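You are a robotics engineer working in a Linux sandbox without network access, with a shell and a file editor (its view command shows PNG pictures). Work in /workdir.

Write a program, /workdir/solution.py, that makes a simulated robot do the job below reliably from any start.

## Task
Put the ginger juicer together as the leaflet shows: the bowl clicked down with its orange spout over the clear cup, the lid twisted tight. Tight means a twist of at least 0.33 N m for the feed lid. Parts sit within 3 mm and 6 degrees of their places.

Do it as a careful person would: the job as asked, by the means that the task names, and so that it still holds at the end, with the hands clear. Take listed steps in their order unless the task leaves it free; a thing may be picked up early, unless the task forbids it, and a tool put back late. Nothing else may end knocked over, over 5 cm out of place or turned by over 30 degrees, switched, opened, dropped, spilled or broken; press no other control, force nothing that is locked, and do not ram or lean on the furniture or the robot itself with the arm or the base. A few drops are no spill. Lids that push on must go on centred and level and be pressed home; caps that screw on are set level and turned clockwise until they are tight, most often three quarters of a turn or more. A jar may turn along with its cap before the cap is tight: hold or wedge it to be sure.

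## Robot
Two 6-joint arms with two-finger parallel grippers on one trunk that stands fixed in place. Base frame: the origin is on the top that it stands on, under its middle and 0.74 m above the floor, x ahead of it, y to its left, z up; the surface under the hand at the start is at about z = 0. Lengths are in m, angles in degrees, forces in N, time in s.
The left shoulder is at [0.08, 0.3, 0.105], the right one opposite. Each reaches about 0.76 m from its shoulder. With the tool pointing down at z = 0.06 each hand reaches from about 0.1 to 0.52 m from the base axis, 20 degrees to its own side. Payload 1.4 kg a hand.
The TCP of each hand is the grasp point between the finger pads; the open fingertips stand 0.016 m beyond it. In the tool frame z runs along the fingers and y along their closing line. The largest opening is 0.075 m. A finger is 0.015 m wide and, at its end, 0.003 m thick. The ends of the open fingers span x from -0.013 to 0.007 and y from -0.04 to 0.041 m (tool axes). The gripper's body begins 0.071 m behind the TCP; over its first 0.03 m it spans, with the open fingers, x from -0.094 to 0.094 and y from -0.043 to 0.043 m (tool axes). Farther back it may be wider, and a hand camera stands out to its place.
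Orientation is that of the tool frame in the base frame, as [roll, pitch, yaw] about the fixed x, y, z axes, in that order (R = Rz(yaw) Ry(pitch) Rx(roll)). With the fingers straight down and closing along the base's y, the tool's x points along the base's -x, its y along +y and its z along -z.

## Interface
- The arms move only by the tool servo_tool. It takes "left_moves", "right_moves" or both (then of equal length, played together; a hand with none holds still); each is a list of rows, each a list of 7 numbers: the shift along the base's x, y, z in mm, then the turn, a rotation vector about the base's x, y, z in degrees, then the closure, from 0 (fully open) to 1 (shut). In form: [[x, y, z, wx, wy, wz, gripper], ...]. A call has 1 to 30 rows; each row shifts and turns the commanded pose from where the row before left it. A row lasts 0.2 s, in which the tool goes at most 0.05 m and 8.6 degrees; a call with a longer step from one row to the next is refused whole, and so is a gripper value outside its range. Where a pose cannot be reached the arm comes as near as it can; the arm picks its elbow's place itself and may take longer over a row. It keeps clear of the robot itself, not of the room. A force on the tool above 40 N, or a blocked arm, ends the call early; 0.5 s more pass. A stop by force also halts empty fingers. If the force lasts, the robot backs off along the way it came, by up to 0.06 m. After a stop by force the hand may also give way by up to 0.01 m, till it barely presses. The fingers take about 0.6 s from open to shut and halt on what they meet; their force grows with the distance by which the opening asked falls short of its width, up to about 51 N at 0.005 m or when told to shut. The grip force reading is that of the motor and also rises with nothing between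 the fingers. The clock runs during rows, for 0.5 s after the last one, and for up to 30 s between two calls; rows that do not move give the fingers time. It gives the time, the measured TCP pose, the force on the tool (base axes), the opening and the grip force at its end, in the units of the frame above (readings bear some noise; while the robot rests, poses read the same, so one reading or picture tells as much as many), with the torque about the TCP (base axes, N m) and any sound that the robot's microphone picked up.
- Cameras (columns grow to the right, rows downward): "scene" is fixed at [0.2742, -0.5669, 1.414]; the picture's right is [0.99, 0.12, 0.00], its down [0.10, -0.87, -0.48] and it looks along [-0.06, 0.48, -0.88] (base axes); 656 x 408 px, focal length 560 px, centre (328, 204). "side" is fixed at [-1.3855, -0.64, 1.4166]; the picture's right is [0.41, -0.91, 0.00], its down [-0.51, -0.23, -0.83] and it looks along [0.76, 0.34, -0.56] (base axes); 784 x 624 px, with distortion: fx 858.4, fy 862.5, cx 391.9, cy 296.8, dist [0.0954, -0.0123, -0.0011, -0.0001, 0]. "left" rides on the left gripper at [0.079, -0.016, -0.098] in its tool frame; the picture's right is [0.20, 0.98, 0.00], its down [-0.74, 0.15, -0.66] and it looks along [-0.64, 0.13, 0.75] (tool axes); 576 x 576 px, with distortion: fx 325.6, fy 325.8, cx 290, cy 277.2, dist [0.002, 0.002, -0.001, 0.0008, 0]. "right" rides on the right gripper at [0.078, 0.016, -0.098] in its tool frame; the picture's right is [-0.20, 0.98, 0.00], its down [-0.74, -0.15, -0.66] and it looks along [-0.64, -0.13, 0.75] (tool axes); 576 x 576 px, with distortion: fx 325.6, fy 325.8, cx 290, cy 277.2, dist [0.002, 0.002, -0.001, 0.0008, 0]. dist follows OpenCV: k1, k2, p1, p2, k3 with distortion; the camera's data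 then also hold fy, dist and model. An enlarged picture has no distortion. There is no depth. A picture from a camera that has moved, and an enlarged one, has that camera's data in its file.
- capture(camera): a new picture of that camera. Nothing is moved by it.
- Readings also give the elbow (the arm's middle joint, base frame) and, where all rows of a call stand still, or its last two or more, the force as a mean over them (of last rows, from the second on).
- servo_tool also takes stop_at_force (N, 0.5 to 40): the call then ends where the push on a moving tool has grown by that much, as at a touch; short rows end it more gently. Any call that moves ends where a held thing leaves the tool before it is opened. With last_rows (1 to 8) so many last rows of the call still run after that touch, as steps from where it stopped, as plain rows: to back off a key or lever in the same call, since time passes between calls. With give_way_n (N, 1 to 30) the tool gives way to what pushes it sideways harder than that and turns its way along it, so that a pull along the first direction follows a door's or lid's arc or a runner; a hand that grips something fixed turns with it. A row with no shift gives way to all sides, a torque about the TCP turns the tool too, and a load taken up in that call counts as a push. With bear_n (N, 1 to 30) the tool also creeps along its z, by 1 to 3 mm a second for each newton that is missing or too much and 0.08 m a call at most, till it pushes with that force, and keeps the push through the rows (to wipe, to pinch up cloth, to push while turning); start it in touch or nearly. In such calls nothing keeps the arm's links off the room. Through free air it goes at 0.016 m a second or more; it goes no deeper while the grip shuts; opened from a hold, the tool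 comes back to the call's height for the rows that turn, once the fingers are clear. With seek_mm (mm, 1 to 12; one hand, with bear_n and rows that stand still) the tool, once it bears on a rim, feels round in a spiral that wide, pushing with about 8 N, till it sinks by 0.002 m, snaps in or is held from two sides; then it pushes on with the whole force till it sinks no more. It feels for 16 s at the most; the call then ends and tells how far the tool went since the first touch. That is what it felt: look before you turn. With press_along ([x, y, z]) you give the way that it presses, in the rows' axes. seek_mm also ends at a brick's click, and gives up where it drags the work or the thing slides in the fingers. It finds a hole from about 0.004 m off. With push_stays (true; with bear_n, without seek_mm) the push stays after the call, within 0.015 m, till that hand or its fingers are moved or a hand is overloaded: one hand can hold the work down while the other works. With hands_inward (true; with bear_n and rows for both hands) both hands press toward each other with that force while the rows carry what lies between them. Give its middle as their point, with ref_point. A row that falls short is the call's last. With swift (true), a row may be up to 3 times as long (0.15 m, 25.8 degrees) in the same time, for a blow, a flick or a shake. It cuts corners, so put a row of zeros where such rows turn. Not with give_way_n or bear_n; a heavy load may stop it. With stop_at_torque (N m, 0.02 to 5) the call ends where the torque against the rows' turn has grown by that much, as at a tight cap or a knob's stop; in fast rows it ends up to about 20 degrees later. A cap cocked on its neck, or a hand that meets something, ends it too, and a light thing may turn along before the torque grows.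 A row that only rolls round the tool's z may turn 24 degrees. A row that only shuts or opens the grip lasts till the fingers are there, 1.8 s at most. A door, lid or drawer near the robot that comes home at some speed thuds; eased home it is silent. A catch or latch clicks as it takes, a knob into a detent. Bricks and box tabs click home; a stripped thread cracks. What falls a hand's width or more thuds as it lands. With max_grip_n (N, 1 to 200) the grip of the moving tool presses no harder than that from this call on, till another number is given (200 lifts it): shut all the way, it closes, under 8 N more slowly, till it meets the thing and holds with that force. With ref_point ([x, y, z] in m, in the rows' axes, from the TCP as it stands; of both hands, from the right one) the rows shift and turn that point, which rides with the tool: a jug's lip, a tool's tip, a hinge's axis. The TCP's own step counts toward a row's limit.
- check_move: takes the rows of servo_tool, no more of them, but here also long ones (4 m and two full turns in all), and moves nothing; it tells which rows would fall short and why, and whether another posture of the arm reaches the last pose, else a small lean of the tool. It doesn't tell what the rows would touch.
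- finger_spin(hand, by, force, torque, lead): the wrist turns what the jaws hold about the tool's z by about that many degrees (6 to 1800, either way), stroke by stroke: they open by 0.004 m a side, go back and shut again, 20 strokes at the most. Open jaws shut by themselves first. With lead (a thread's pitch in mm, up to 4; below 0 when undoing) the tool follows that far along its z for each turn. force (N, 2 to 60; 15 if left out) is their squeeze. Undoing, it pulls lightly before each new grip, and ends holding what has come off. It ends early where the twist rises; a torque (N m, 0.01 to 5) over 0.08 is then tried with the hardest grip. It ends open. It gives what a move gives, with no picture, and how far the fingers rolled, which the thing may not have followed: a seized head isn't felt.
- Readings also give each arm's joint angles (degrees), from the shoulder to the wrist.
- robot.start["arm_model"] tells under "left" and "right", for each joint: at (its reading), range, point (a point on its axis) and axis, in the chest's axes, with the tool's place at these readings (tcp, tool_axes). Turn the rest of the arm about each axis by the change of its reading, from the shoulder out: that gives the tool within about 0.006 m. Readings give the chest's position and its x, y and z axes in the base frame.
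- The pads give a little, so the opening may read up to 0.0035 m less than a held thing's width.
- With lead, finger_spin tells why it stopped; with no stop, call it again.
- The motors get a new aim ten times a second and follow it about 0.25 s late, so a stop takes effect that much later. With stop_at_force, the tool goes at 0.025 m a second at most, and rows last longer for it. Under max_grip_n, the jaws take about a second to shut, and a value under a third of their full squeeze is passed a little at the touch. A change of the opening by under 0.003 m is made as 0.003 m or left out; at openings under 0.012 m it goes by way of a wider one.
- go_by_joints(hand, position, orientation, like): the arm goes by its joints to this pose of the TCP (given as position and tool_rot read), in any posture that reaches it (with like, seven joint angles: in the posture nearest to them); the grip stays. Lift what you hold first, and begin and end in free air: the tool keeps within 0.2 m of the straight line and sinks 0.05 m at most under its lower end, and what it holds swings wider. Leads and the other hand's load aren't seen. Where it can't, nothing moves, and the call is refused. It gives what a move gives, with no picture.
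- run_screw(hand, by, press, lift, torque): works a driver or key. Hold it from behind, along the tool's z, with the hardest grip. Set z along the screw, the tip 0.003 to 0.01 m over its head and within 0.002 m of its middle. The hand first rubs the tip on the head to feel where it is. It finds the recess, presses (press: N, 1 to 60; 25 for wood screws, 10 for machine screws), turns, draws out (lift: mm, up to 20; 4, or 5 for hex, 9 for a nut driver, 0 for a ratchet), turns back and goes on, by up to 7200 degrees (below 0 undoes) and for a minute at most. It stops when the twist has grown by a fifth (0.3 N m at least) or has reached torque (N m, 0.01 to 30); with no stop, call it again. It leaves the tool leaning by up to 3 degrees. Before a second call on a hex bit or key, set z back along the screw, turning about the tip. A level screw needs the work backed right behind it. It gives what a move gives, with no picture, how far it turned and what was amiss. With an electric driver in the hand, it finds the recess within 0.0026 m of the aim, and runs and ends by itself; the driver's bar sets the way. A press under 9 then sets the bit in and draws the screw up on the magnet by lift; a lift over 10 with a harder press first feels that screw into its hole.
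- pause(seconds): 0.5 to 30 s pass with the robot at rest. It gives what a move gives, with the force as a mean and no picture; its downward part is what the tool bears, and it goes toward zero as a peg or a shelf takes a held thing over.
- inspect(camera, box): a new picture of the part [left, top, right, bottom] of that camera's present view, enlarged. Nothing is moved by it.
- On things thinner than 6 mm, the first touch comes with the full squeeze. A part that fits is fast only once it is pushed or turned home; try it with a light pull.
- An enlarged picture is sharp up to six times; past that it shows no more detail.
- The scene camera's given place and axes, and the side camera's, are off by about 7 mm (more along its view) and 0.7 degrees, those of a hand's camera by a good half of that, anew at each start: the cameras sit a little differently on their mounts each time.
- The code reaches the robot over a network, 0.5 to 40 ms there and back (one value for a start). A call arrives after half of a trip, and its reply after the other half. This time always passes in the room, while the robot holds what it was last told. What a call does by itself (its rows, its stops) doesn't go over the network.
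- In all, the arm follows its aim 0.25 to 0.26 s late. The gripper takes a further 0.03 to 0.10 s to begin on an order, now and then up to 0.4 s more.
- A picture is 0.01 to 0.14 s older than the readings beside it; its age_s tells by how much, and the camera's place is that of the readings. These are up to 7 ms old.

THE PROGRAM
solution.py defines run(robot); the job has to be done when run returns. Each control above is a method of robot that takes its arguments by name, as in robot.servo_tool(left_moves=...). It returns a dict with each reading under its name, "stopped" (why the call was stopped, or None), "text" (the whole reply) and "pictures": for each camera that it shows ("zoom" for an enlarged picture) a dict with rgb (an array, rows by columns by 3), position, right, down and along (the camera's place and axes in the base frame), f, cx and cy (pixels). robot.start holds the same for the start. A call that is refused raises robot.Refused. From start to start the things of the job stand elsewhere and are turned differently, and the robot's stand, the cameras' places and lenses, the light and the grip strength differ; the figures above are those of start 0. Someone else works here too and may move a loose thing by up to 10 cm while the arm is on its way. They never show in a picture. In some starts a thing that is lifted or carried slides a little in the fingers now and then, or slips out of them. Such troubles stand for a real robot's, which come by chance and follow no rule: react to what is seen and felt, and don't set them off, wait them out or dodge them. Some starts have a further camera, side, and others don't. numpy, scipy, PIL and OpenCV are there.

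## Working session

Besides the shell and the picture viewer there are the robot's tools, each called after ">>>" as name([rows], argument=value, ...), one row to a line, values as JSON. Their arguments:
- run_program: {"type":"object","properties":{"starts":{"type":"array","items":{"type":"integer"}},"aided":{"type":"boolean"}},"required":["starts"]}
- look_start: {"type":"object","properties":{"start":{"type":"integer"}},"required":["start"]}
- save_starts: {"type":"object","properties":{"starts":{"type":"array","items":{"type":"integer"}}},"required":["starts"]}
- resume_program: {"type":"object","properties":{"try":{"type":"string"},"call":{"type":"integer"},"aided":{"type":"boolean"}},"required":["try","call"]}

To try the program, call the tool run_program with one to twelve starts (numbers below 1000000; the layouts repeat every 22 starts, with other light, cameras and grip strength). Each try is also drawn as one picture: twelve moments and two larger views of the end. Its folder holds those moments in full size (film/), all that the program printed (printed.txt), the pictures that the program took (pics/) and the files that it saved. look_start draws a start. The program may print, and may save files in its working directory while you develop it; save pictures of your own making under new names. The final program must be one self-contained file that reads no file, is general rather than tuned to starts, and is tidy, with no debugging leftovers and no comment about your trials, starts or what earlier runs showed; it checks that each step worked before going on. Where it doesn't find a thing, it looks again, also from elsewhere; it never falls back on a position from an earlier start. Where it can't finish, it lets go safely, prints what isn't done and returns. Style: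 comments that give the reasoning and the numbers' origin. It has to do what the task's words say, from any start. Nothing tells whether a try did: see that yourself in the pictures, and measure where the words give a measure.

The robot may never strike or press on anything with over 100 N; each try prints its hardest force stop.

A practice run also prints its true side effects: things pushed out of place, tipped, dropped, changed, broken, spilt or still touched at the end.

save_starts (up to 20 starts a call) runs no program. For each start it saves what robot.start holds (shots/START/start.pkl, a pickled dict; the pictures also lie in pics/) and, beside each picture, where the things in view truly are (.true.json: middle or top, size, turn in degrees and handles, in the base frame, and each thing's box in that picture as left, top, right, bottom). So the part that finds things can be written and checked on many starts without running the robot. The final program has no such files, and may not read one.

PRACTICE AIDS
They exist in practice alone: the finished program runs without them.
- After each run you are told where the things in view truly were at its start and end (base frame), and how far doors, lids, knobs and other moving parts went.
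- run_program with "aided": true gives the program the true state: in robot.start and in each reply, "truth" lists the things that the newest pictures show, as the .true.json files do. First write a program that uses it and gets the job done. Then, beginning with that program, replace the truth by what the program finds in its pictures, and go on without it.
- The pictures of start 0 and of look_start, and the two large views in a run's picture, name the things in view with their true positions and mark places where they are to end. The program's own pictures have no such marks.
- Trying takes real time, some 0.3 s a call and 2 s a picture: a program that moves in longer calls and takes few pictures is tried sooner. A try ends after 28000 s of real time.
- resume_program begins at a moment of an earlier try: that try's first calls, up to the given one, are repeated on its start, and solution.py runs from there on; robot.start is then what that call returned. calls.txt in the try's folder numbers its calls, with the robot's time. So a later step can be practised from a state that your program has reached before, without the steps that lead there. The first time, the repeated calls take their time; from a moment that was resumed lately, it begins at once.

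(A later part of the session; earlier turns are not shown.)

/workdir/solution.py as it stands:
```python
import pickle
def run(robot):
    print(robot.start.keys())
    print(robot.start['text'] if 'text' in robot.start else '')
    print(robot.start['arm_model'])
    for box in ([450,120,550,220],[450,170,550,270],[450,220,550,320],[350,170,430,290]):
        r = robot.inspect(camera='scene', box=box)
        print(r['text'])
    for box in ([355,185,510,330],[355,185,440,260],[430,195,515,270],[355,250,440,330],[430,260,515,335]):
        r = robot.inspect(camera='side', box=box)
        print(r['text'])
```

View /tmp/m0.png

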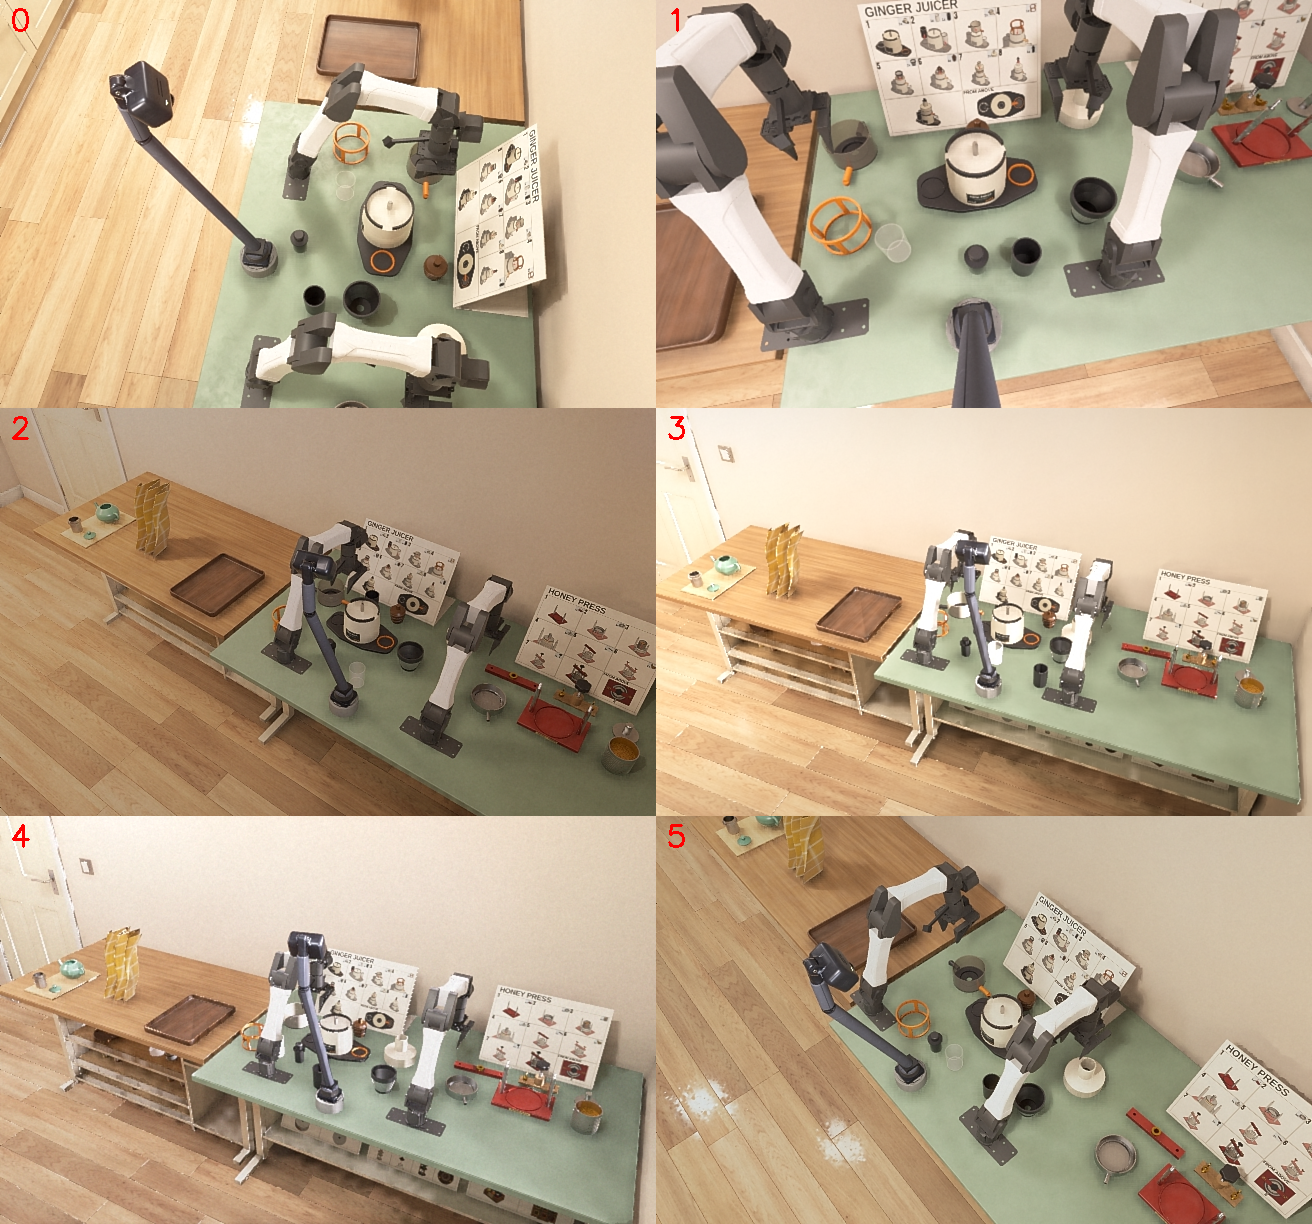

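View /tmp/m1.png

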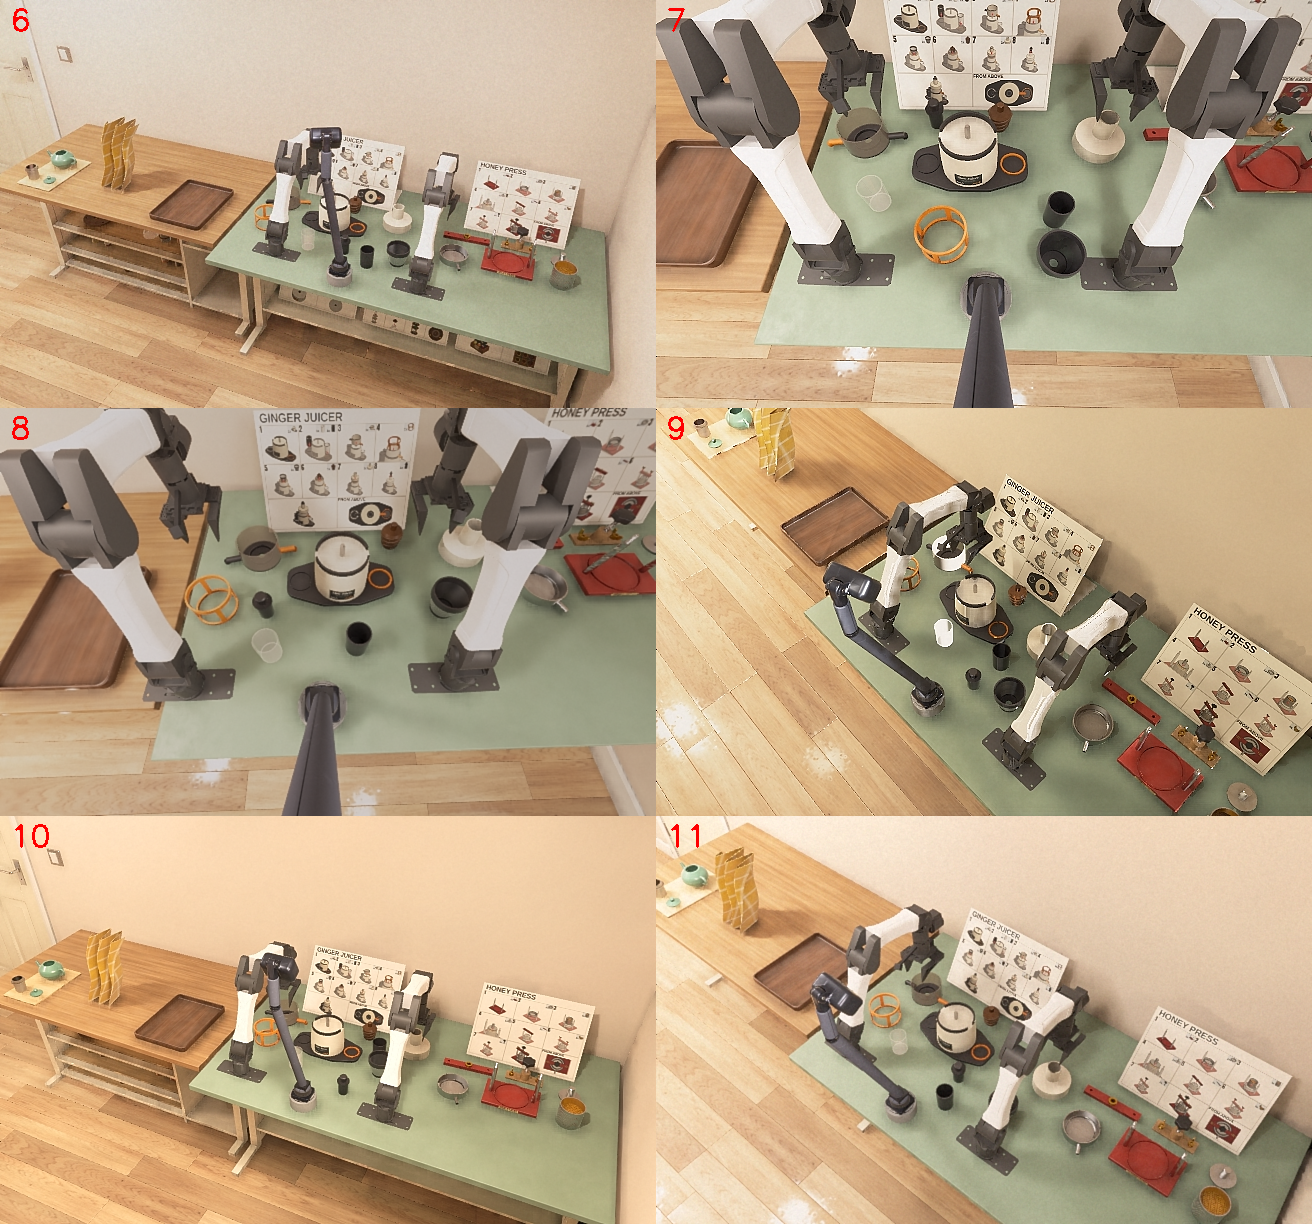

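View /tmp/m2.png

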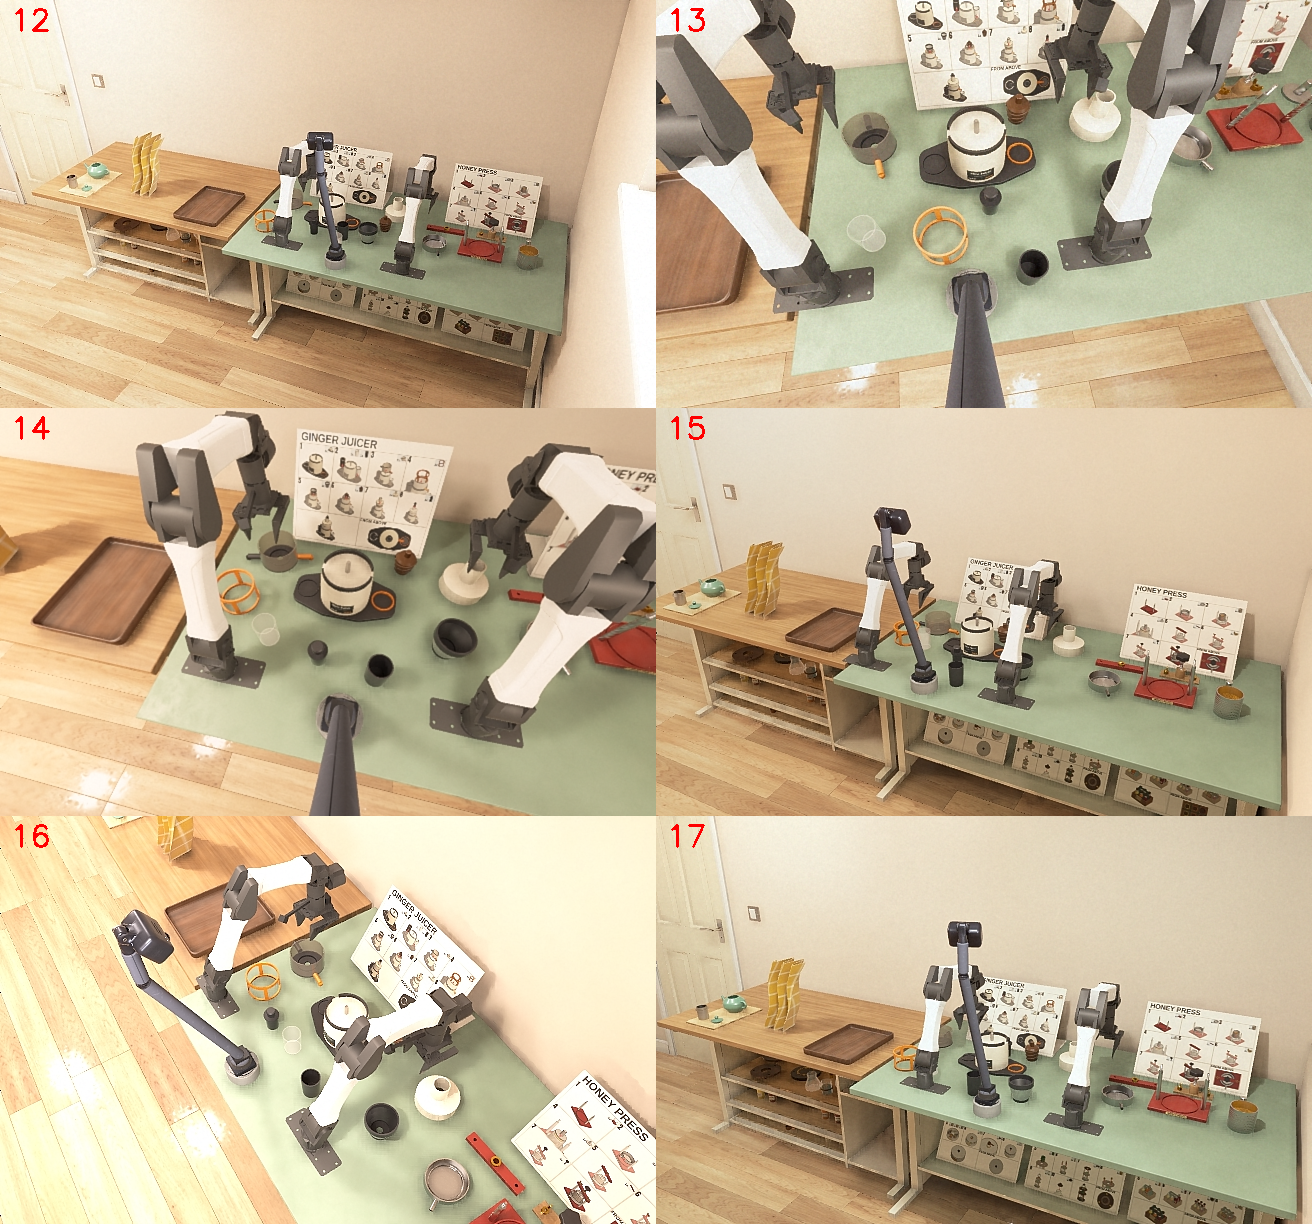

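```bash
mkdir -p /workdir/dev && cd /workdir/dev; cat > kin0.py <<'EOF'
import pickle, numpy as np
from scipy.spatial.transform import Rotation as Rot
np.set_printoptions(precision=4,suppress=True,linewidth=200)
def move(m,q):
    P=np.array(m['point']);A=np.array(m['axis']);tcp=np.array(m['tcp']);R=np.array(m['tool_axes']).T
    P=P.copy();A=A.copy()
    for i in range(7):
        if i==2: continue
        r=Rot.from_rotvec(A[i]/np.linalg.norm(A[i])*np.radians(q[i]-m['at'][i])).as_matrix()
        for j in range(i+1,7):
            P[j]=P[i]+r@(P[j]-P[i]);A[j]=r@A[j]
        tcp=P[i]+r@(tcp-P[i]);R=r@R
    return P,A,tcp,R
for s in (0,5):
    st=pickle.load(open(f'../shots/{s}/start.pkl','rb'))
    for h in ('left','right'):
        P,A,t,R=move(st['arm_model'][h],[0,0,0,90,0,90,0])
        print(h,st['chest position']);print(np.hstack([P,A]));print(t,R.ravel())
for s in range(20):
    st=pickle.load(open(f'../shots/{s}/start.pkl','rb'))
    o=[]
    for h in ('left','right'):
        R=Rot.from_euler('xyz',st[h+'_tool_rot'],degrees=True).as_matrix();p=st['pictures'][h]
        o+= [R.T@(np.array(p['position'])-st[h+'_position']),R.T@np.array(p['along'])]
    print(s,*o,p['f'],p['cx'],p['cy'],p['dist'], st['chest position'])
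EOF
python3 kin0.py; python3 -c "import numba" ; python3 -c "import torch"; python3 -c "import mujoco"; python3 -c "import matplotlib; print('mpl')"; python3 -c "import sklearn"; which gcc g++; free -g; python3 --version
```

```text
left [-0.0001, 0.0, 0.105]
[[ 0.06    0.3    -0.0409  0.      0.     -1.    ]
 [ 0.08    0.3     0.     -0.0001  1.      0.    ]
 [ 0.08    0.3     0.      0.      0.      0.    ]
 [ 0.08    0.3     0.2641 -0.0001  1.      0.    ]
 [ 0.325   0.3     0.324  -0.0001  1.      0.    ]
 [ 0.3989  0.3     0.3635 -0.0001 -0.      1.0001]
 [ 0.4343  0.3     0.324  -1.     -0.     -0.0001]]
[0.5653 0.3001 0.2801] [ 0.0001  0.      1.      0.      1.      0.     -1.      0.0001  0.0001]
right [-0.0001, 0.0, 0.105]
[[ 0.06   -0.3    -0.0409  0.      0.      1.    ]
 [ 0.08   -0.3    -0.     -0.      1.      0.    ]
 [ 0.08   -0.3    -0.      0.      0.      0.    ]
 [ 0.08   -0.3     0.264  -0.      1.     -0.    ]
 [ 0.325  -0.2999  0.324  -0.      1.     -0.    ]
 [ 0.399  -0.2999  0.3635 -0.     -0.     -1.    ]
 [ 0.4343 -0.3     0.324   1.      0.0001 -0.    ]]
[ 0.5653 -0.3     0.28  ] [-0.     -0.0001  1.     -0.      1.      0.0001 -1.     -0.     -0.    ]
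left [-0.0, -0.0001, 0.1048]
[[ 0.06    0.3    -0.0409  0.      0.     -1.    ]
 [ 0.08    0.3     0.     -0.0001  1.      0.    ]
 [ 0.08    0.3     0.      0.      0.      0.    ]
 [ 0.0799  0.3     0.2641 -0.0001  1.      0.    ]
 [ 0.325   0.3     0.3241 -0.0001  1.      0.    ]
 [ 0.399   0.3     0.3635  0.      0.      1.    ]
 [ 0.4343  0.3     0.3241 -1.     -0.0001 -0.0001]]
[0.5653 0.3    0.28  ] [ 0.     -0.0001  1.      0.      1.      0.0001 -1.      0.0001  0.0001]
right [-0.0, -0.0001, 0.1048]
[[ 0.06   -0.3    -0.0409  0.      0.      1.    ]
 [ 0.08   -0.3     0.     -0.0001  1.      0.    ]
 [ 0.08   -0.3     0.      0.      0.      0.    ]
 [ 0.0799 -0.3     0.264  -0.0001  1.      0.    ]
 [ 0.325  -0.3     0.3241 -0.0001  1.      0.    ]
 [ 0.399  -0.3     0.3636  0.0001  0.     -1.    ]
 [ 0.4343 -0.3     0.324   1.      0.0001  0.0001]]
[ 0.5653 -0.2999  0.2801] [ 0.0001 -0.      1.      0.      1.      0.0001 -1.     -0.0001  0.0001]
0 [ 0.0774 -0.0161 -0.0978] [-0.642   0.1323  0.7552] [ 0.079   0.0166 -0.0973] [-0.6419 -0.1338  0.7551] 325.6 290.0 277.2 [ 0.002   0.002  -0.001   0.0008  0.    ] [-0.0001, 0.0, 0.105]
1 [ 0.0783 -0.0173 -0.0975] [-0.6441  0.1325  0.7534] [ 0.0784  0.0169 -0.0978] [-0.6423 -0.1333  0.7546] 325.6 290.0 277.2 [ 0.002   0.002  -0.001   0.0008  0.    ] [0.0001, -0.0001, 0.1049]
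2 [ 0.0781 -0.017  -0.0975] [-0.6428  0.1342  0.7542] [ 0.0785  0.017  -0.0976] [-0.6429 -0.1319  0.7545] 325.6 290.0 277.2 [ 0.002   0.002  -0.001   0.0008  0.    ] [0.0, -0.0002, 0.1051]
3 [ 0.079  -0.0155 -0.0971] [-0.6433  0.1339  0.7538] [ 0.0794  0.0158 -0.0972] [-0.6432 -0.1334  0.7541] 325.6 290.0 277.2 [ 0.002   0.002  -0.001   0.0008  0.    ] [0.0, 0.0, 0.105]
4 [ 0.0787 -0.0177 -0.0975] [-0.6429  0.1341  0.7541] [ 0.0782  0.0169 -0.0972] [-0.6434 -0.1312  0.7543] 325.6 290.0 277.2 [ 0.002   0.002  -0.001   0.0008  0.    ] [0.0, -0.0, 0.1051]
5 [ 0.0782 -0.0153 -0.0978] [-0.6433  0.1329  0.754 ] [ 0.0796  0.0164 -0.0976] [-0.6432 -0.1318  0.7543] 325.6 290.0 277.2 [ 0.002   0.002  -0.001   0.0008  0.    ] [-0.0, -0.0001, 0.1048]
6 [ 0.0797 -0.0169 -0.0978] [-0.6434  0.1342  0.7536] [ 0.0778  0.0163 -0.0975] [-0.6428 -0.1315  0.7548] 325.6 290.0 277.2 [ 0.002   0.002  -0.001   0.0008  0.    ] [0.0, 0.0, 0.1049]
7 [ 0.0793 -0.0154 -0.0977] [-0.643   0.1333  0.7541] [ 0.0783  0.0155 -0.0977] [-0.6435 -0.1331  0.7539] 325.6 290.0 277.2 [ 0.002   0.002  -0.001   0.0008  0.    ] [-0.0002, -0.0001, 0.1049]
8 [ 0.078  -0.0175 -0.0976] [-0.643   0.1346  0.754 ] [ 0.0786  0.0172 -0.0976] [-0.6435 -0.1322  0.754 ] 325.6 290.0 277.2 [ 0.002   0.002  -0.001   0.0008  0.    ] [-0.0, 0.0001, 0.1051]
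9 [ 0.0779 -0.0171 -0.0974] [-0.6434  0.1328  0.7538] [ 0.0789  0.0173 -0.0973] [-0.6429 -0.1338  0.7543] 325.6 290.0 277.2 [ 0.002   0.002  -0.001   0.0008  0.    ] [-0.0001, -0.0001, 0.1051]
10 [ 0.0789 -0.0151 -0.0975] [-0.643   0.1325  0.7543] [ 0.0783  0.0155 -0.0975] [-0.643  -0.1335  0.7541] 325.6 290.0 277.2 [ 0.002   0.002  -0.001   0.0008  0.    ] [-0.0001, 0.0001, 0.1051]
11 [ 0.0793 -0.017  -0.0976] [-0.6433  0.134   0.7537] [ 0.0782  0.0163 -0.0973] [-0.6435 -0.1316  0.7541] 325.6 290.0 277.2 [ 0.002   0.002  -0.001   0.0008  0.    ] [0.0001, -0.0001, 0.1048]
12 [ 0.0777 -0.0164 -0.0978] [-0.6404  0.1323  0.7565] [ 0.0795  0.0168 -0.0975] [-0.641  -0.1349  0.7555] 325.6 290.0 277.2 [ 0.002   0.002  -0.001   0.0008  0.    ] [0.0002, -0.0001, 0.1051]
13 [ 0.0795 -0.0168 -0.0977] [-0.6448  0.1333  0.7526] [ 0.0778  0.0165 -0.0977] [-0.6448 -0.1326  0.7528] 325.6 290.0 277.2 [ 0.002   0.002  -0.001   0.0008  0.    ] [0.0, 0.0, 0.105]
14 [ 0.0782 -0.0153 -0.0978] [-0.643   0.1326  0.7543] [ 0.0788  0.0159 -0.0979] [-0.6429 -0.133   0.7544] 325.6 290.0 277.2 [ 0.002   0.002  -0.001   0.0008  0.    ] [0.0, 0.0, 0.1051]
15 [ 0.0787 -0.0172 -0.0976] [-0.6436  0.134   0.7535] [ 0.0781  0.017  -0.0978] [-0.6433 -0.1329  0.7539] 325.6 290.0 277.2 [ 0.002   0.002  -0.001   0.0008  0.    ] [-0.0001, -0.0003, 0.1051]
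16 [ 0.0774 -0.0154 -0.0973] [-0.6435  0.1322  0.7539] [ 0.0794  0.0163 -0.0976] [-0.6434 -0.1348  0.7536] 325.6 290.0 277.2 [ 0.002   0.002  -0.001   0.0008  0.    ] [-0.0, -0.0001, 0.1048]
17 [ 0.0768 -0.0165 -0.0977] [-0.6441  0.1325  0.7533] [ 0.0797  0.0171 -0.0972] [-0.6449 -0.1341  0.7524] 325.6 290.0 277.2 [ 0.002   0.002  -0.001   0.0008  0.    ] [0.0, 0.0, 0.1051]
18 [ 0.0777 -0.0165 -0.0976] [-0.6441  0.1333  0.7532] [ 0.0789  0.0165 -0.0975] [-0.6449 -0.1324  0.7527] 325.6 290.0 277.2 [ 0.002   0.002  -0.001   0.0008  0.    ] [0.0001, 0.0001, 0.105]
19 [ 0.0797 -0.017  -0.0977] [-0.643   0.1339  0.7542] [ 0.0777  0.0164 -0.0974] [-0.6436 -0.1327  0.7539] 325.6 290.0 277.2 [ 0.002   0.002  -0.001   0.0008  0.    ] [-0.0001, 0.0001, 0.1051]
               total        used        free      shared  buff/cache   available
Mem:               3           0           3           0           0           3
Swap:              0           0           0
Python 3.13.15Traceback (most recent call last):
  File "<string>", line 1, in <module>
    import numba
ModuleNotFoundError: No module named 'numba'
Traceback (most recent call last):
  File "<string>", line 1, in <module>
    import torch
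ModuleNotFoundError: No module named 'torch'
Traceback (most recent call last):
  File "<string>", line 1, in <module>
    import matplotlib; print('mpl')
    ^^^^^^^^^^^^^^^^^
ModuleNotFoundError: No module named 'matplotlib'
Traceback (most recent call last):
  File "<string>", line 1, in <module>
    import sklearn
ModuleNotFoundError: No module named 'sklearn'
which: no gcc in (/usr/local/sbin:/usr/local/bin:/usr/sbin:/usr/bin:/sbin:/bin)
which: no g++ in (/usr/local/sbin:/usr/local/bin:/usr/sbin:/usr/bin:/sbin:/bin)
```

```bash
cd /workdir/dev; cat > kin.py <<'EOF'
import numpy as np
from scipy.spatial.transform import Rotation as Rot
# ---- kinematics
SIDE = {'left': 1.0, 'right': -1.0}
UPPER, FORE, WRIST = 0.264, (0.245, 0.060), 0.074
TCP_FROM_WRIST = np.array([0.044, 0.0, 0.1663])
LIMITS = np.array([[-148, 173], [-88, 118], [2, 175], [-88, 88], [2, 178], [-118, 118]], float)
def rx(a):
    c, s = np.cos(a), np.sin(a); return np.array([[1, 0, 0], [0, c, -s], [0, s, c]])
def ry(a):
    c, s = np.cos(a), np.sin(a); return np.array([[c, 0, s], [0, 1, 0], [-s, 0, c]])
def rz(a):
    c, s = np.cos(a), np.sin(a); return np.array([[c, -s, 0], [s, c, 0], [0, 0, 1]])
def pose(R, p):
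    T = np.eye(4); T[:3, :3] = R; T[:3, 3] = p; return T
def fk(hand, q, chain=False):
    s = SIDE[hand]; a = np.radians(q)
    R = rz(-s * a[0]); p0 = np.array([0.06, 0.3 * s, 0.105])
    p1 = p0 + R @ [0.02, 0, 0]; ax = [np.array([0, 0, -s]), R[:, 1], R[:, 1], R[:, 1]]
    R = R @ ry(a[1]); p2 = p1 + R @ [0, 0, UPPER]
    R = R @ ry(a[2] - np.pi / 2); p3 = p2 + R @ [FORE[0], 0, FORE[1]]
    R = R @ ry(a[3]); p4 = p3 + R @ [WRIST, 0, 0]
    ax.append(s * R[:, 2]); R = R @ rz(s * (a[4] - np.pi / 2))
    ax.append(-s * R[:, 0]); R = R @ rx(-s * a[5]) @ ry(np.pi / 2)
    T = pose(R, p4 + R @ TCP_FROM_WRIST)
    return (T, np.array([p0, p1, p2, p3, p4, p4]), np.array(ax)) if chain else T
def ik(hand, T):
    s = SIDE[hand]; R = T[:3, :3]
    w = T[:3, 3] - R @ TCP_FROM_WRIST - [0.06, 0.3 * s, 0.105]
    az = np.arctan2(w[1], w[0]); M = rz(-az) @ R @ ry(-np.pi / 2)
    # M = ry(pitch) rz(yaw) rx(roll)
    yaw = np.arcsin(np.clip(M[1, 0], -1, 1)); pitch = np.arctan2(-M[2, 0], M[0, 0]); roll = np.arctan2(-M[1, 2], M[1, 1])
    if pitch < -np.pi / 2: pitch += 2 * np.pi
    r = np.hypot(w[0], w[1]) - 0.02 - WRIST * np.cos(pitch); z = w[2] + WRIST * np.sin(pitch)
    fore = np.hypot(*FORE); d = np.hypot(r, z)
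    c1 = (UPPER ** 2 + d * d - fore ** 2) / (2 * UPPER * d); c2 = (UPPER ** 2 + fore ** 2 - d * d) / (2 * UPPER * fore)
    if abs(c1) > 1 or abs(c2) > 1: return None
    q2 = np.arctan2(r, z) - np.arccos(c1)
    q3 = np.pi - np.arccos(c2) + np.arctan2(FORE[1], FORE[0])
    q4 = pitch - q2 - q3 + np.pi / 2
    return np.degrees([-s * az, q2, q3, q4, np.pi / 2 + s * yaw, -s * roll])
def margin(q):
    return -99 if q is None else min((q - LIMITS[:, 0]).min(), (LIMITS[:, 1] - q).min())
def tool_rot(az, tilt):
    """tool leaning by tilt (deg) so that the fingers point toward azimuth az; camera on the low side for tilt>0"""
    return rz(np.radians(az)) @ ry(np.pi - np.radians(tilt))
EOF
cat > /tmp/t.py <<'EOF'
import sys; sys.path.insert(0,'/workdir/dev')
from kin import *
import pickle
np.set_printoptions(precision=4,suppress=True,linewidth=200)
st=pickle.load(open('/workdir/shots/0/start.pkl','rb'))
for h in SIDE:
    q=np.delete(st[h+'_joint angles'],2); T=fk(h,q); print(T[:3,3],st[h+'_position'],Rot.from_matrix(T[:3,:3]).as_euler('xyz',degrees=True),st[h+'_tool_rot'], ik(h,T),q)
    q=np.array([20,30,60,40,60,50.]);print(ik(h,fk(h,q)))
    from kin0 import move
    P,A,t,R=move(st['arm_model'][h],np.insert(q,2,0)); print(t+[0,0,.105],fk(h,q)[:3,3],np.abs(R-fk(h,q)[:3,:3]).max())
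print('range of tilt (radial), rows z, cols r')
rs=np.arange(0.1,0.66,0.05)
print('      ',' '.join(f'{r:9.2f}' for r in rs))
for z in (0.05,0.07,0.1,0.15,0.18,0.21,0.25,0.28,0.31,0.36,0.4):
    o=[]
    for r in rs:
        ok=[t for t in range(-60,110) if (lambda q: margin(q)>3 and q[2]>28 and abs(q[0])<10)(ik('left',pose(tool_rot(0,t),[0.06+r,0.3,z])))]
        o.append(f'{min(ok):4d}..{max(ok):3d}' if ok else '    -    ')
    print(f'{z:5.2f} ',' '.join(o))
EOF
python3 /tmp/t.py | tail -19
```

```text
18 [ 0.0777 -0.0165 -0.0976] [-0.6441  0.1333  0.7532] [ 0.0789  0.0165 -0.0975] [-0.6449 -0.1324  0.7527] 325.6 290.0 277.2 [ 0.002   0.002  -0.001   0.0008  0.    ] [0.0001, 0.0001, 0.105]
19 [ 0.0797 -0.017  -0.0977] [-0.643   0.1339  0.7542] [ 0.0777  0.0164 -0.0974] [-0.6436 -0.1327  0.7539] 325.6 290.0 277.2 [ 0.002   0.002  -0.001   0.0008  0.    ] [-0.0001, 0.0001, 0.1051]
[0.5224 0.0122 0.2426] [0.5224 0.0122 0.2427] 0.00010957811138551793
[ 0.398  -0.2948  0.125 ] [0.3978, -0.295, 0.1251] [179.4074  -0.6073 179.8   ] [179.4, -0.6, 179.8] [ 0.5 25.4 73.5 81.7 89.4  0.7] [ 0.5 25.4 73.5 81.7 89.4  0.7]
[20. 30. 60. 40. 60. 50.]
[ 0.5224 -0.0121  0.2426] [ 0.5224 -0.0122  0.2427] 0.00011163728050916921
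range of tilt (radial), rows z, cols r
            0.10      0.15      0.20      0.25      0.30      0.35      0.40      0.45      0.50      0.55      0.60      0.65
 0.05   -56.. 41  -44.. 52  -35.. 61  -28.. 63  -21.. 69  -14.. 83   -7.. 85    1.. 88   12.. 91   23.. 96   34..101   46..107
 0.07   -44.. 44  -36.. 54  -30.. 66  -23.. 68  -17.. 73  -11.. 85   -4.. 88    4.. 90   14.. 94   25.. 98   36..102   47..109
 0.10   -23.. 48  -23.. 58  -20.. 69  -16.. 75  -11.. 79   -6.. 89    0.. 93    7.. 94   17.. 97   28..101   39..105   50..109
 0.15     9.. 50   -2.. 65   -4.. 76   -4.. 87   -1.. 89    3.. 99    8..100   14..101   23..103   34..106   44..109   54..109
 0.18    22.. 50    9.. 70    5.. 80    4.. 95    6.. 96    9..106   13..105   19..105   28..107   38..109   47..109   58..109
 0.21    31.. 50   19.. 75   13.. 85   12..102   12..103   15..109   18..109   24..109   32..109   42..109   51..109   61..109
 0.25    41.. 50   30.. 75   24.. 93   21..109   21..109   22..109   26..109   31..109   39..109   48..109   57..109   67..109
 0.28    47.. 50   37.. 75   31.. 99   28..109   27..109   28..109   31..109   36..109   44..109   53..109   61..109   71..109
 0.31      -       44.. 75   38..107   34..109   33..109   34..109   37..109   42..109   50..109   58..109   66..109   76..109
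 0.36      -       53.. 75   48..109   45..109   43..109   44..109   47..109   53..109   59..109   66..109   75..109   84..109
 0.40      -       60.. 75   55..109   52..109   51..109   52..109   56..109   61..109   67..109   74..109   82..109   92..109
```

```bash
cd /workdir/dev; cat >> kin.py <<'EOF'
def unit(v):
    v = np.asarray(v, float); return v / np.linalg.norm(v)
def cam_nom(hand):
    s = SIDE[hand]; a = unit([-0.643, 0.133 * s, 0.754]); r = unit([0.2026 * s, 0.979, 0]); d = np.cross(a, r)
    return pose(np.c_[np.cross(d, a), d, a], [0.0785, -0.0164 * s, -0.0976])
def look_pose(hand, eye, at):
    a = unit(np.subtract(at, eye)); r = unit(np.cross(a, [1, 0.01, 0])); d = np.cross(a, r); best = (-99, None, None)
    C = np.linalg.inv(cam_nom(hand))
    for k in np.radians(np.arange(0, 360, 5)):
        T = pose(np.c_[r, d, a] @ rz(k), eye) @ C
        q = ik(hand, T); m = margin(q)
        if q is not None: m = min(m, q[2] - 25)
        if m > best[0]: best = (m, T, q)
    return best
EOF
cat > /tmp/t.py <<'EOF'
import sys; sys.path.insert(0,'/workdir/dev')
from kin import *
np.set_printoptions(precision=2,suppress=True,linewidth=200)
for z in (0.2,0.3,0.4,0.5):
  for r in (0.15,0.25,0.35,0.45):
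    m,T,q=look_pose('left',[0.06+r,0.3,z],[0.06+r,0.3,0])
    m2,T2,q2=look_pose('left',[0.06+r,0.3,z],[0.06+r+z*.4,0.3,0])
    print(z,r,round(m),q,round(m2),q2)
EOF
python3 /tmp/t.py
```

```text
0.2 0.15 22 [-60.8  -26.53 153.21  66.21  50.68  58.46] 31 [-45.26  -6.15 141.7   56.59  40.47  34.95]
0.2 0.25 39 [-33.37  -2.67 135.85  49.24  49.01  74.61] 39 [ 30.17   7.13 128.08  44.58 138.67 -72.77]
0.2 0.35 37 [-23.28  16.86 113.48  47.67  48.99  81.35] 41 [-21.21  27.05  98.95  47.23  42.93  57.4 ]
0.2 0.45 30 [-17.86  34.62  87.14  51.58  49.4   88.49] 41 [-17.14  43.2   74.21  46.85  42.91  70.46]
0.3 0.15 3 [-56.17 -66.64 139.59  83.91  55.1  115.08] 26 [-54.84 -51.59 148.73  60.19  31.91  92.47]
0.3 0.25 23 [-33.16 -21.7  126.98  64.11  50.11  94.58] 36 [-31.1   -8.64 121.72  51.89  38.01  72.51]
0.3 0.35 23 [-23.23   7.24 101.64  64.78  49.36  88.  ] 39 [-22.26  11.85 100.11  47.92  40.86  78.02]
0.3 0.45 22 [-17.67  27.07  75.92  66.01  50.2   95.21] 33 [-17.36  31.98  72.7   50.14  42.75  84.8 ]
0.4 0.15 -8 [-56.17 -52.45 112.91  96.39  55.1  115.08] 14 [-53.89 -49.47 126.04  73.67  33.41 102.67]
0.4 0.25 9 [-31.16 -25.36 106.53  79.05  53.27 109.35] 25 [-31.33 -15.94 107.4   63.15  38.16  88.09]
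0.4 0.35 10 [-22.51   1.79  85.05  78.05  51.36 101.69] 25 [-22.17   4.67  88.69  56.56  41.73  93.11]
0.4 0.45 9 [-16.78  23.24  58.86  78.54  53.06 108.63] 21 [-17.27  31.75  51.52  66.73  43.37  92.15]
0.5 0.15 -25 [-56.17 -35.22  79.09 112.99  55.1  115.08] 4 [-51.79 -40.88  99.14  84.47  36.21 113.61]
0.5 0.25 -7 [-26.97 -19.22  76.93  93.77  59.12 124.94] 14 [-30.46 -15.64  85.94  73.56  40.64 104.44]
0.5 0.35 -4 [-19.49   3.    58.98  90.86  57.94 122.33] 13 [-21.84   9.55  60.23  75.22  42.96 100.71]
0.5 0.45 -16 [-12.73  26.89  27.11  93.16  63.84 133.98] 4 [-16.08  31.57  31.09  73.92  48.2  113.57]
```

```bash
cd /workdir/dev; cat > motion0.py <<'EOF'
np.set_printoptions(precision=4, suppress=True, linewidth=200)
class Rob:
    def __init__(s, robot):
        s.r = robot; s.last = robot.start
        s.cmd = {h: s.read(h) for h in SIDE}; s.grip = {h: 0.0 for h in SIDE}
        s.log = []
    def read(s, h):
        return pose(Rot.from_euler('xyz', s.last[h + '_tool_rot'], degrees=True).as_matrix(), s.last[h + '_position'])
    def q(s, h):
        return np.delete(np.array(s.last[h + '_joint angles'], float), 2)
    def rows(s, h, Ts, grip=None, **kw):
        if grip is not None: s.grip[h] = grip
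        out = []; P = s.cmd[h]
        for T in Ts:
            d = (T[:3, 3] - P[:3, 3]) * 1000; w = np.degrees(Rot.from_matrix(T[:3, :3] @ P[:3, :3].T).as_rotvec())
            n = int(max(np.linalg.norm(d) / 45, np.linalg.norm(w) / 8)) + 1
            out += [[*map(float, d / n), *map(float, w / n), s.grip[h]]] * n; P = T
        for i in range(0, len(out), 30):
            s.last = s.r.servo_tool(**{h + '_moves': out[i:i + 30]}, **kw)
            if s.last['stopped']:
                print('STOP', s.last['stopped']); s.cmd[h] = s.read(h); return False
        s.cmd[h] = P
        return True
    def line(s, h, T, n=1, **kw):
        A = s.cmd[h]; w = Rot.from_matrix(T[:3, :3] @ A[:3, :3].T).as_rotvec()
        return s.rows(h, [pose(Rot.from_rotvec(w * k / n).as_matrix() @ A[:3, :3], A[:3, 3] + (T[:3, 3] - A[:3, 3]) * k / n) for k in range(1, n + 1)], **kw)
    def joints(s, h, q1):
        q0 = ik(h, s.cmd[h]); n = int(np.abs(q1 - q0).max() / 4) + 1
        return s.rows(h, [fk(h, q0 + (q1 - q0) * k / n) for k in range(1, n + 1)])
    def show(s, h, tag=''):
        T = s.read(h); C = s.cmd[h]
        print(tag, h, 't', s.last['time'], 'pos', T[:3, 3], 'err mm', np.round((T[:3, 3] - C[:3, 3]) * 1000, 1), 'deg', np.round(np.degrees(Rot.from_matrix(T[:3, :3] @ C[:3, :3].T).as_rotvec()), 1),
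              'q', s.q(h), 'F', s.last[h + '_wrist_force'], s.last[h + '_moment'], 'w', s.last[h + '_width'], s.last[h + '_finger_force'])
    def snap(s, cam, box=None, tag=''):
        r = s.r.capture(camera=cam) if box is None else s.r.inspect(camera=cam, box=[int(b) for b in box])
        s.log.append((tag, cam, box, r, dict((k, v) for k, v in s.last.items() if k != 'pictures')))
        return r
    def save(s, name='log.pkl'):
        import pickle
        pickle.dump(s.log, open(name, 'wb'))
EOF
cat > e1.py <<'EOF'
def run(robot):
    R = Rob(robot)
    tr = {t['name']: t for t in robot.start['truth']} if isinstance(robot.start['truth'], list) else None
    print(robot.start['truth'])
    for i in range(3):
        R.rows('left', [R.cmd['left']]); R.show('left', 'zero')
    print(R.last['text']); print(R.last.keys(), list(R.last.get('pictures', {})))
    for h in SIDE:
        T = pose(tool_rot(0, 25), [0.36, 0.3 * SIDE[h], 0.25]); R.line(h, T, 6); R.show(h, 'up')
        R.rows(h, [R.cmd[h]]); R.show(h, 'zero')
    r = R.snap('left'); print(r.keys(), r['text'])
    for h, name, eyes in (('left', 'base', [([0.33, 0.05, 0.36], [0.33, 0.04, 0.1]), ([0.17, 0.12, 0.28], [0.33, 0.04, 0.08])]),
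                          ('left', 'bowl', [([0.41, 0.32, 0.26], [0.41, 0.32, 0.0]), ([0.27, 0.32, 0.2], [0.41, 0.32, 0.03])]),
                          ('left', 'cage', [([0.15, 0.13, 0.26], [0.13, 0.10, 0.0])]),
                          ('left', 'pusher', [([0.42, 0.17, 0.28], [0.47, 0.14, 0.04])]),
                          ('right', 'lid', [([0.41, -0.29, 0.28], [0.41, -0.29, 0.0]), ([0.26, -0.29, 0.2], [0.41, -0.29, 0.04])]),
                          ('right', 'strainer', [([0.12, -0.12, 0.27], [0.08, -0.15, 0.0])]),
                          ('right', 'auger', [([0.43, -0.06, 0.3], [0.46, -0.03, 0.04])])):
        if h == 'right' and name == 'lid':
            R.joints('left', ik('left', pose(tool_rot(20, 25), [0.36, 0.4, 0.27])))
        for e, a in eyes:
            m, T, q = look_pose(h, e, a); print(name, m, q, T[:3, 3])
            if m < 2: continue
            R.joints(h, q); R.show(h, name)
            R.snap(h, tag=name); R.snap(h, [190, 177, 390, 377], tag=name)
    R.save()
EOF
cat kin.py motion0.py e1.py > ../solution.py
```

```text
(no output)
```

>>> run_program(starts=[7], aided=true)

```text
start 7: the program ran to its end; ended at 61 s after 41 calls; force stops 0; side effects: none; picture: runs/003_start7/film.png
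truly, at the start (base frame, m): pulp cup middle [0.187, -0.156, 0.04], turned -173.0 degrees; juice cup middle [0.221, 0.256, 0.04], turned 29.0 degrees; wiper cage middle [0.128, 0.095, 0.035], turned -100.0 degrees; cone strainer middle [0.081, -0.146, 0.04], turned -108.0 degrees; juicer auger middle [0.463, -0.03, 0.041], turned 84.0 degrees; juicer pusher middle [0.47, 0.142, 0.042], turned -133.0 degrees; juicer bowl middle [0.408, 0.322, 0.033], turned 99.0 degrees; feed lid middle [0.407, -0.287, 0.05], turned 155.0 degrees; drip pan middle [0.281, -0.496, 0.015], turned -65.0 degrees; cross bar middle [0.44, -0.52, 0.012], turned -87.0 degrees; juicer base middle [0.33, 0.045, 0.076], turned -90.0 degrees; juicer leaflet middle [0.619, 0.045, 0.133], turned -90.0 degrees; honey press frame middle [0.33, -0.705, 0.08], turned -90.0 degrees
truly, at the end (base frame, m): pulp cup middle [0.187, -0.156, 0.04], turned -173.0 degrees; juice cup middle [0.138, 0.121, 0.04], turned 106.0 degrees; wiper cage middle [0.122, 0.039, 0.035], turned -114.0 degrees; cone strainer middle [0.081, -0.146, 0.04], turned -108.0 degrees; juicer auger middle [0.463, -0.03, 0.041], turned 84.0 degrees; juicer pusher middle [0.47, 0.142, 0.042], turned -133.0 degrees; juicer bowl middle [0.433, 0.306, 0.033], turned 74.0 degrees; feed lid middle [0.407, -0.287, 0.05], turned 155.0 degrees; juicer base middle [0.33, 0.045, 0.076], turned -90.0 degrees; juicer leaflet middle [0.619, 0.045, 0.133], turned -90.0 degrees; walnut tray middle [0.22, 0.7, 0.014], turned -90.0 degrees
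.4328  63.6605] [0.2434 0.0793 0.1855]
base left t 15.5 pos [0.2444 0.0791 0.1848] err mm [ 1.  -0.2 -0.7] deg [1.3 2.7 1.4] q [ 20.3 -20.1 127.2  42.6  46.5  65.4] F [2.7, -0.8, 3.7] [0.1, 0.11, 0.11] w 0.0751 0.1
bowl 28.867996668104418 [-26.5162  11.2174 106.1289  59.132   49.0741  83.6805] [0.4117 0.3168 0.1337]
bowl left t 18.5 pos [0.4114 0.3123 0.1351] err mm [-0.3 -4.5  1.4] deg [ 0.2 -1.6 -1.4] q [-26.   10.6 106.8  58.1  48.5  82.7] F [-4.8, -4.7, -1.7] [-0.11, -0.14, -0.01] w 0.0751 0.1
bowl 39.53537688063372 [ 25.8829   2.8029 125.9709  45.6288 138.4646 -52.9143] [0.3499 0.3236 0.1022]
bowl left t 26.6 pos [0.349  0.3213 0.0965] err mm [-0.9 -2.3 -5.7] deg [-1.9  0.4  1.4] q [ 25.7   3.8 125.1  46.6 136.6 -50.9] F [4.9, -2.5, 0.3] [-0.11, 0.08, 0.02] w 0.0751 0.0
cage 25.763656878822687 [ 18.4591 -35.3787 146.7497  62.2363  41.9695  91.172 ] [0.1396 0.1121 0.1354]
cage left t 35.1 pos [0.1435 0.1125 0.1345] err mm [ 3.9  0.4 -0.9] deg [ 1.  -3.  -1.5] q [ 18.8 -34.8 145.7  61.7  43.7  89.2] F [2.4, -1.4, 2.4] [0.08, -0.14, -0.03] w 0.0751 0.1
pusher 35.34041470726205 [-0.5752 19.5308 94.6761 52.6596 41.8739 80.4818] [0.4454 0.1511 0.1577]
pusher left t 38.5 pos [0.4382 0.1498 0.1539] err mm [-7.2 -1.3 -3.8] deg [1.  1.7 0.2] q [-0.2 18.7 95.9 53.6 43.  81. ] F [-6.5, -1.6, -2.3] [0.07, 0.11, 0.02] w 0.0751 0.1
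lid 28.230349034806345 [-21.573    7.4507 105.997   59.7697  49.4154  88.6739] [ 0.4116 -0.2868  0.1537]
lid right t 48.2 pos [ 0.4082 -0.2862  0.1564] err mm [-3.4  0.6  2.7] deg [-2.4 -0.9  1.8] q [-21.1   6.7 105.3  60.9  51.2  86.7] F [0.4, 0.6, 2.3] [-0.08, 0.13, 0.04] w 0.0751 0.0
lid 37.93923912268573 [-25.4234   3.2026 120.2211  50.0608  42.5907  24.3678] [ 0.3455 -0.2866  0.1071]
lid right t 52.2 pos [ 0.3468 -0.2867  0.1039] err mm [ 1.3 -0.1 -3.2] deg [-0.   2.5 -0.6] q [-25.    4.5 119.2  51.   43.8  25.8] F [5.4, -2.4, 0.9] [-0.06, 0.13, -0.03] w 0.0751 0.0
strainer 10.515443262137183 [ 27.6661 -46.4949 141.1821  77.4846  54.2942 106.6782] [ 0.1011 -0.1302  0.1455]
strainer right t 57.0 pos [ 0.1053 -0.128   0.1517] err mm [4.2 2.2 6.2] deg [ 1.9 -1.8  0.8] q [ 26.4 -46.2 140.5  76.8  53.1 104.4] F [3.2, -1.6, 2.8] [0.11, -0.06, 0.06] w 0.0751 0.0
auger 25.121990759360756 [15.1925 25.9189 80.9856 55.5    45.2182 92.878 ] [ 0.4439 -0.0421  0.1757]
auger right t 61.4 pos [ 0.4368 -0.0436  0.1726] err mm [-7.1 -1.5 -3.1] deg [-1.5  1.4 -0.4] q [15.5 24.9 82.2 56.6 46.5 93.5] F [-7.8, -0.1, -2.7] [-0.07, 0.1, -0.06] w 0.0751 0.2
```

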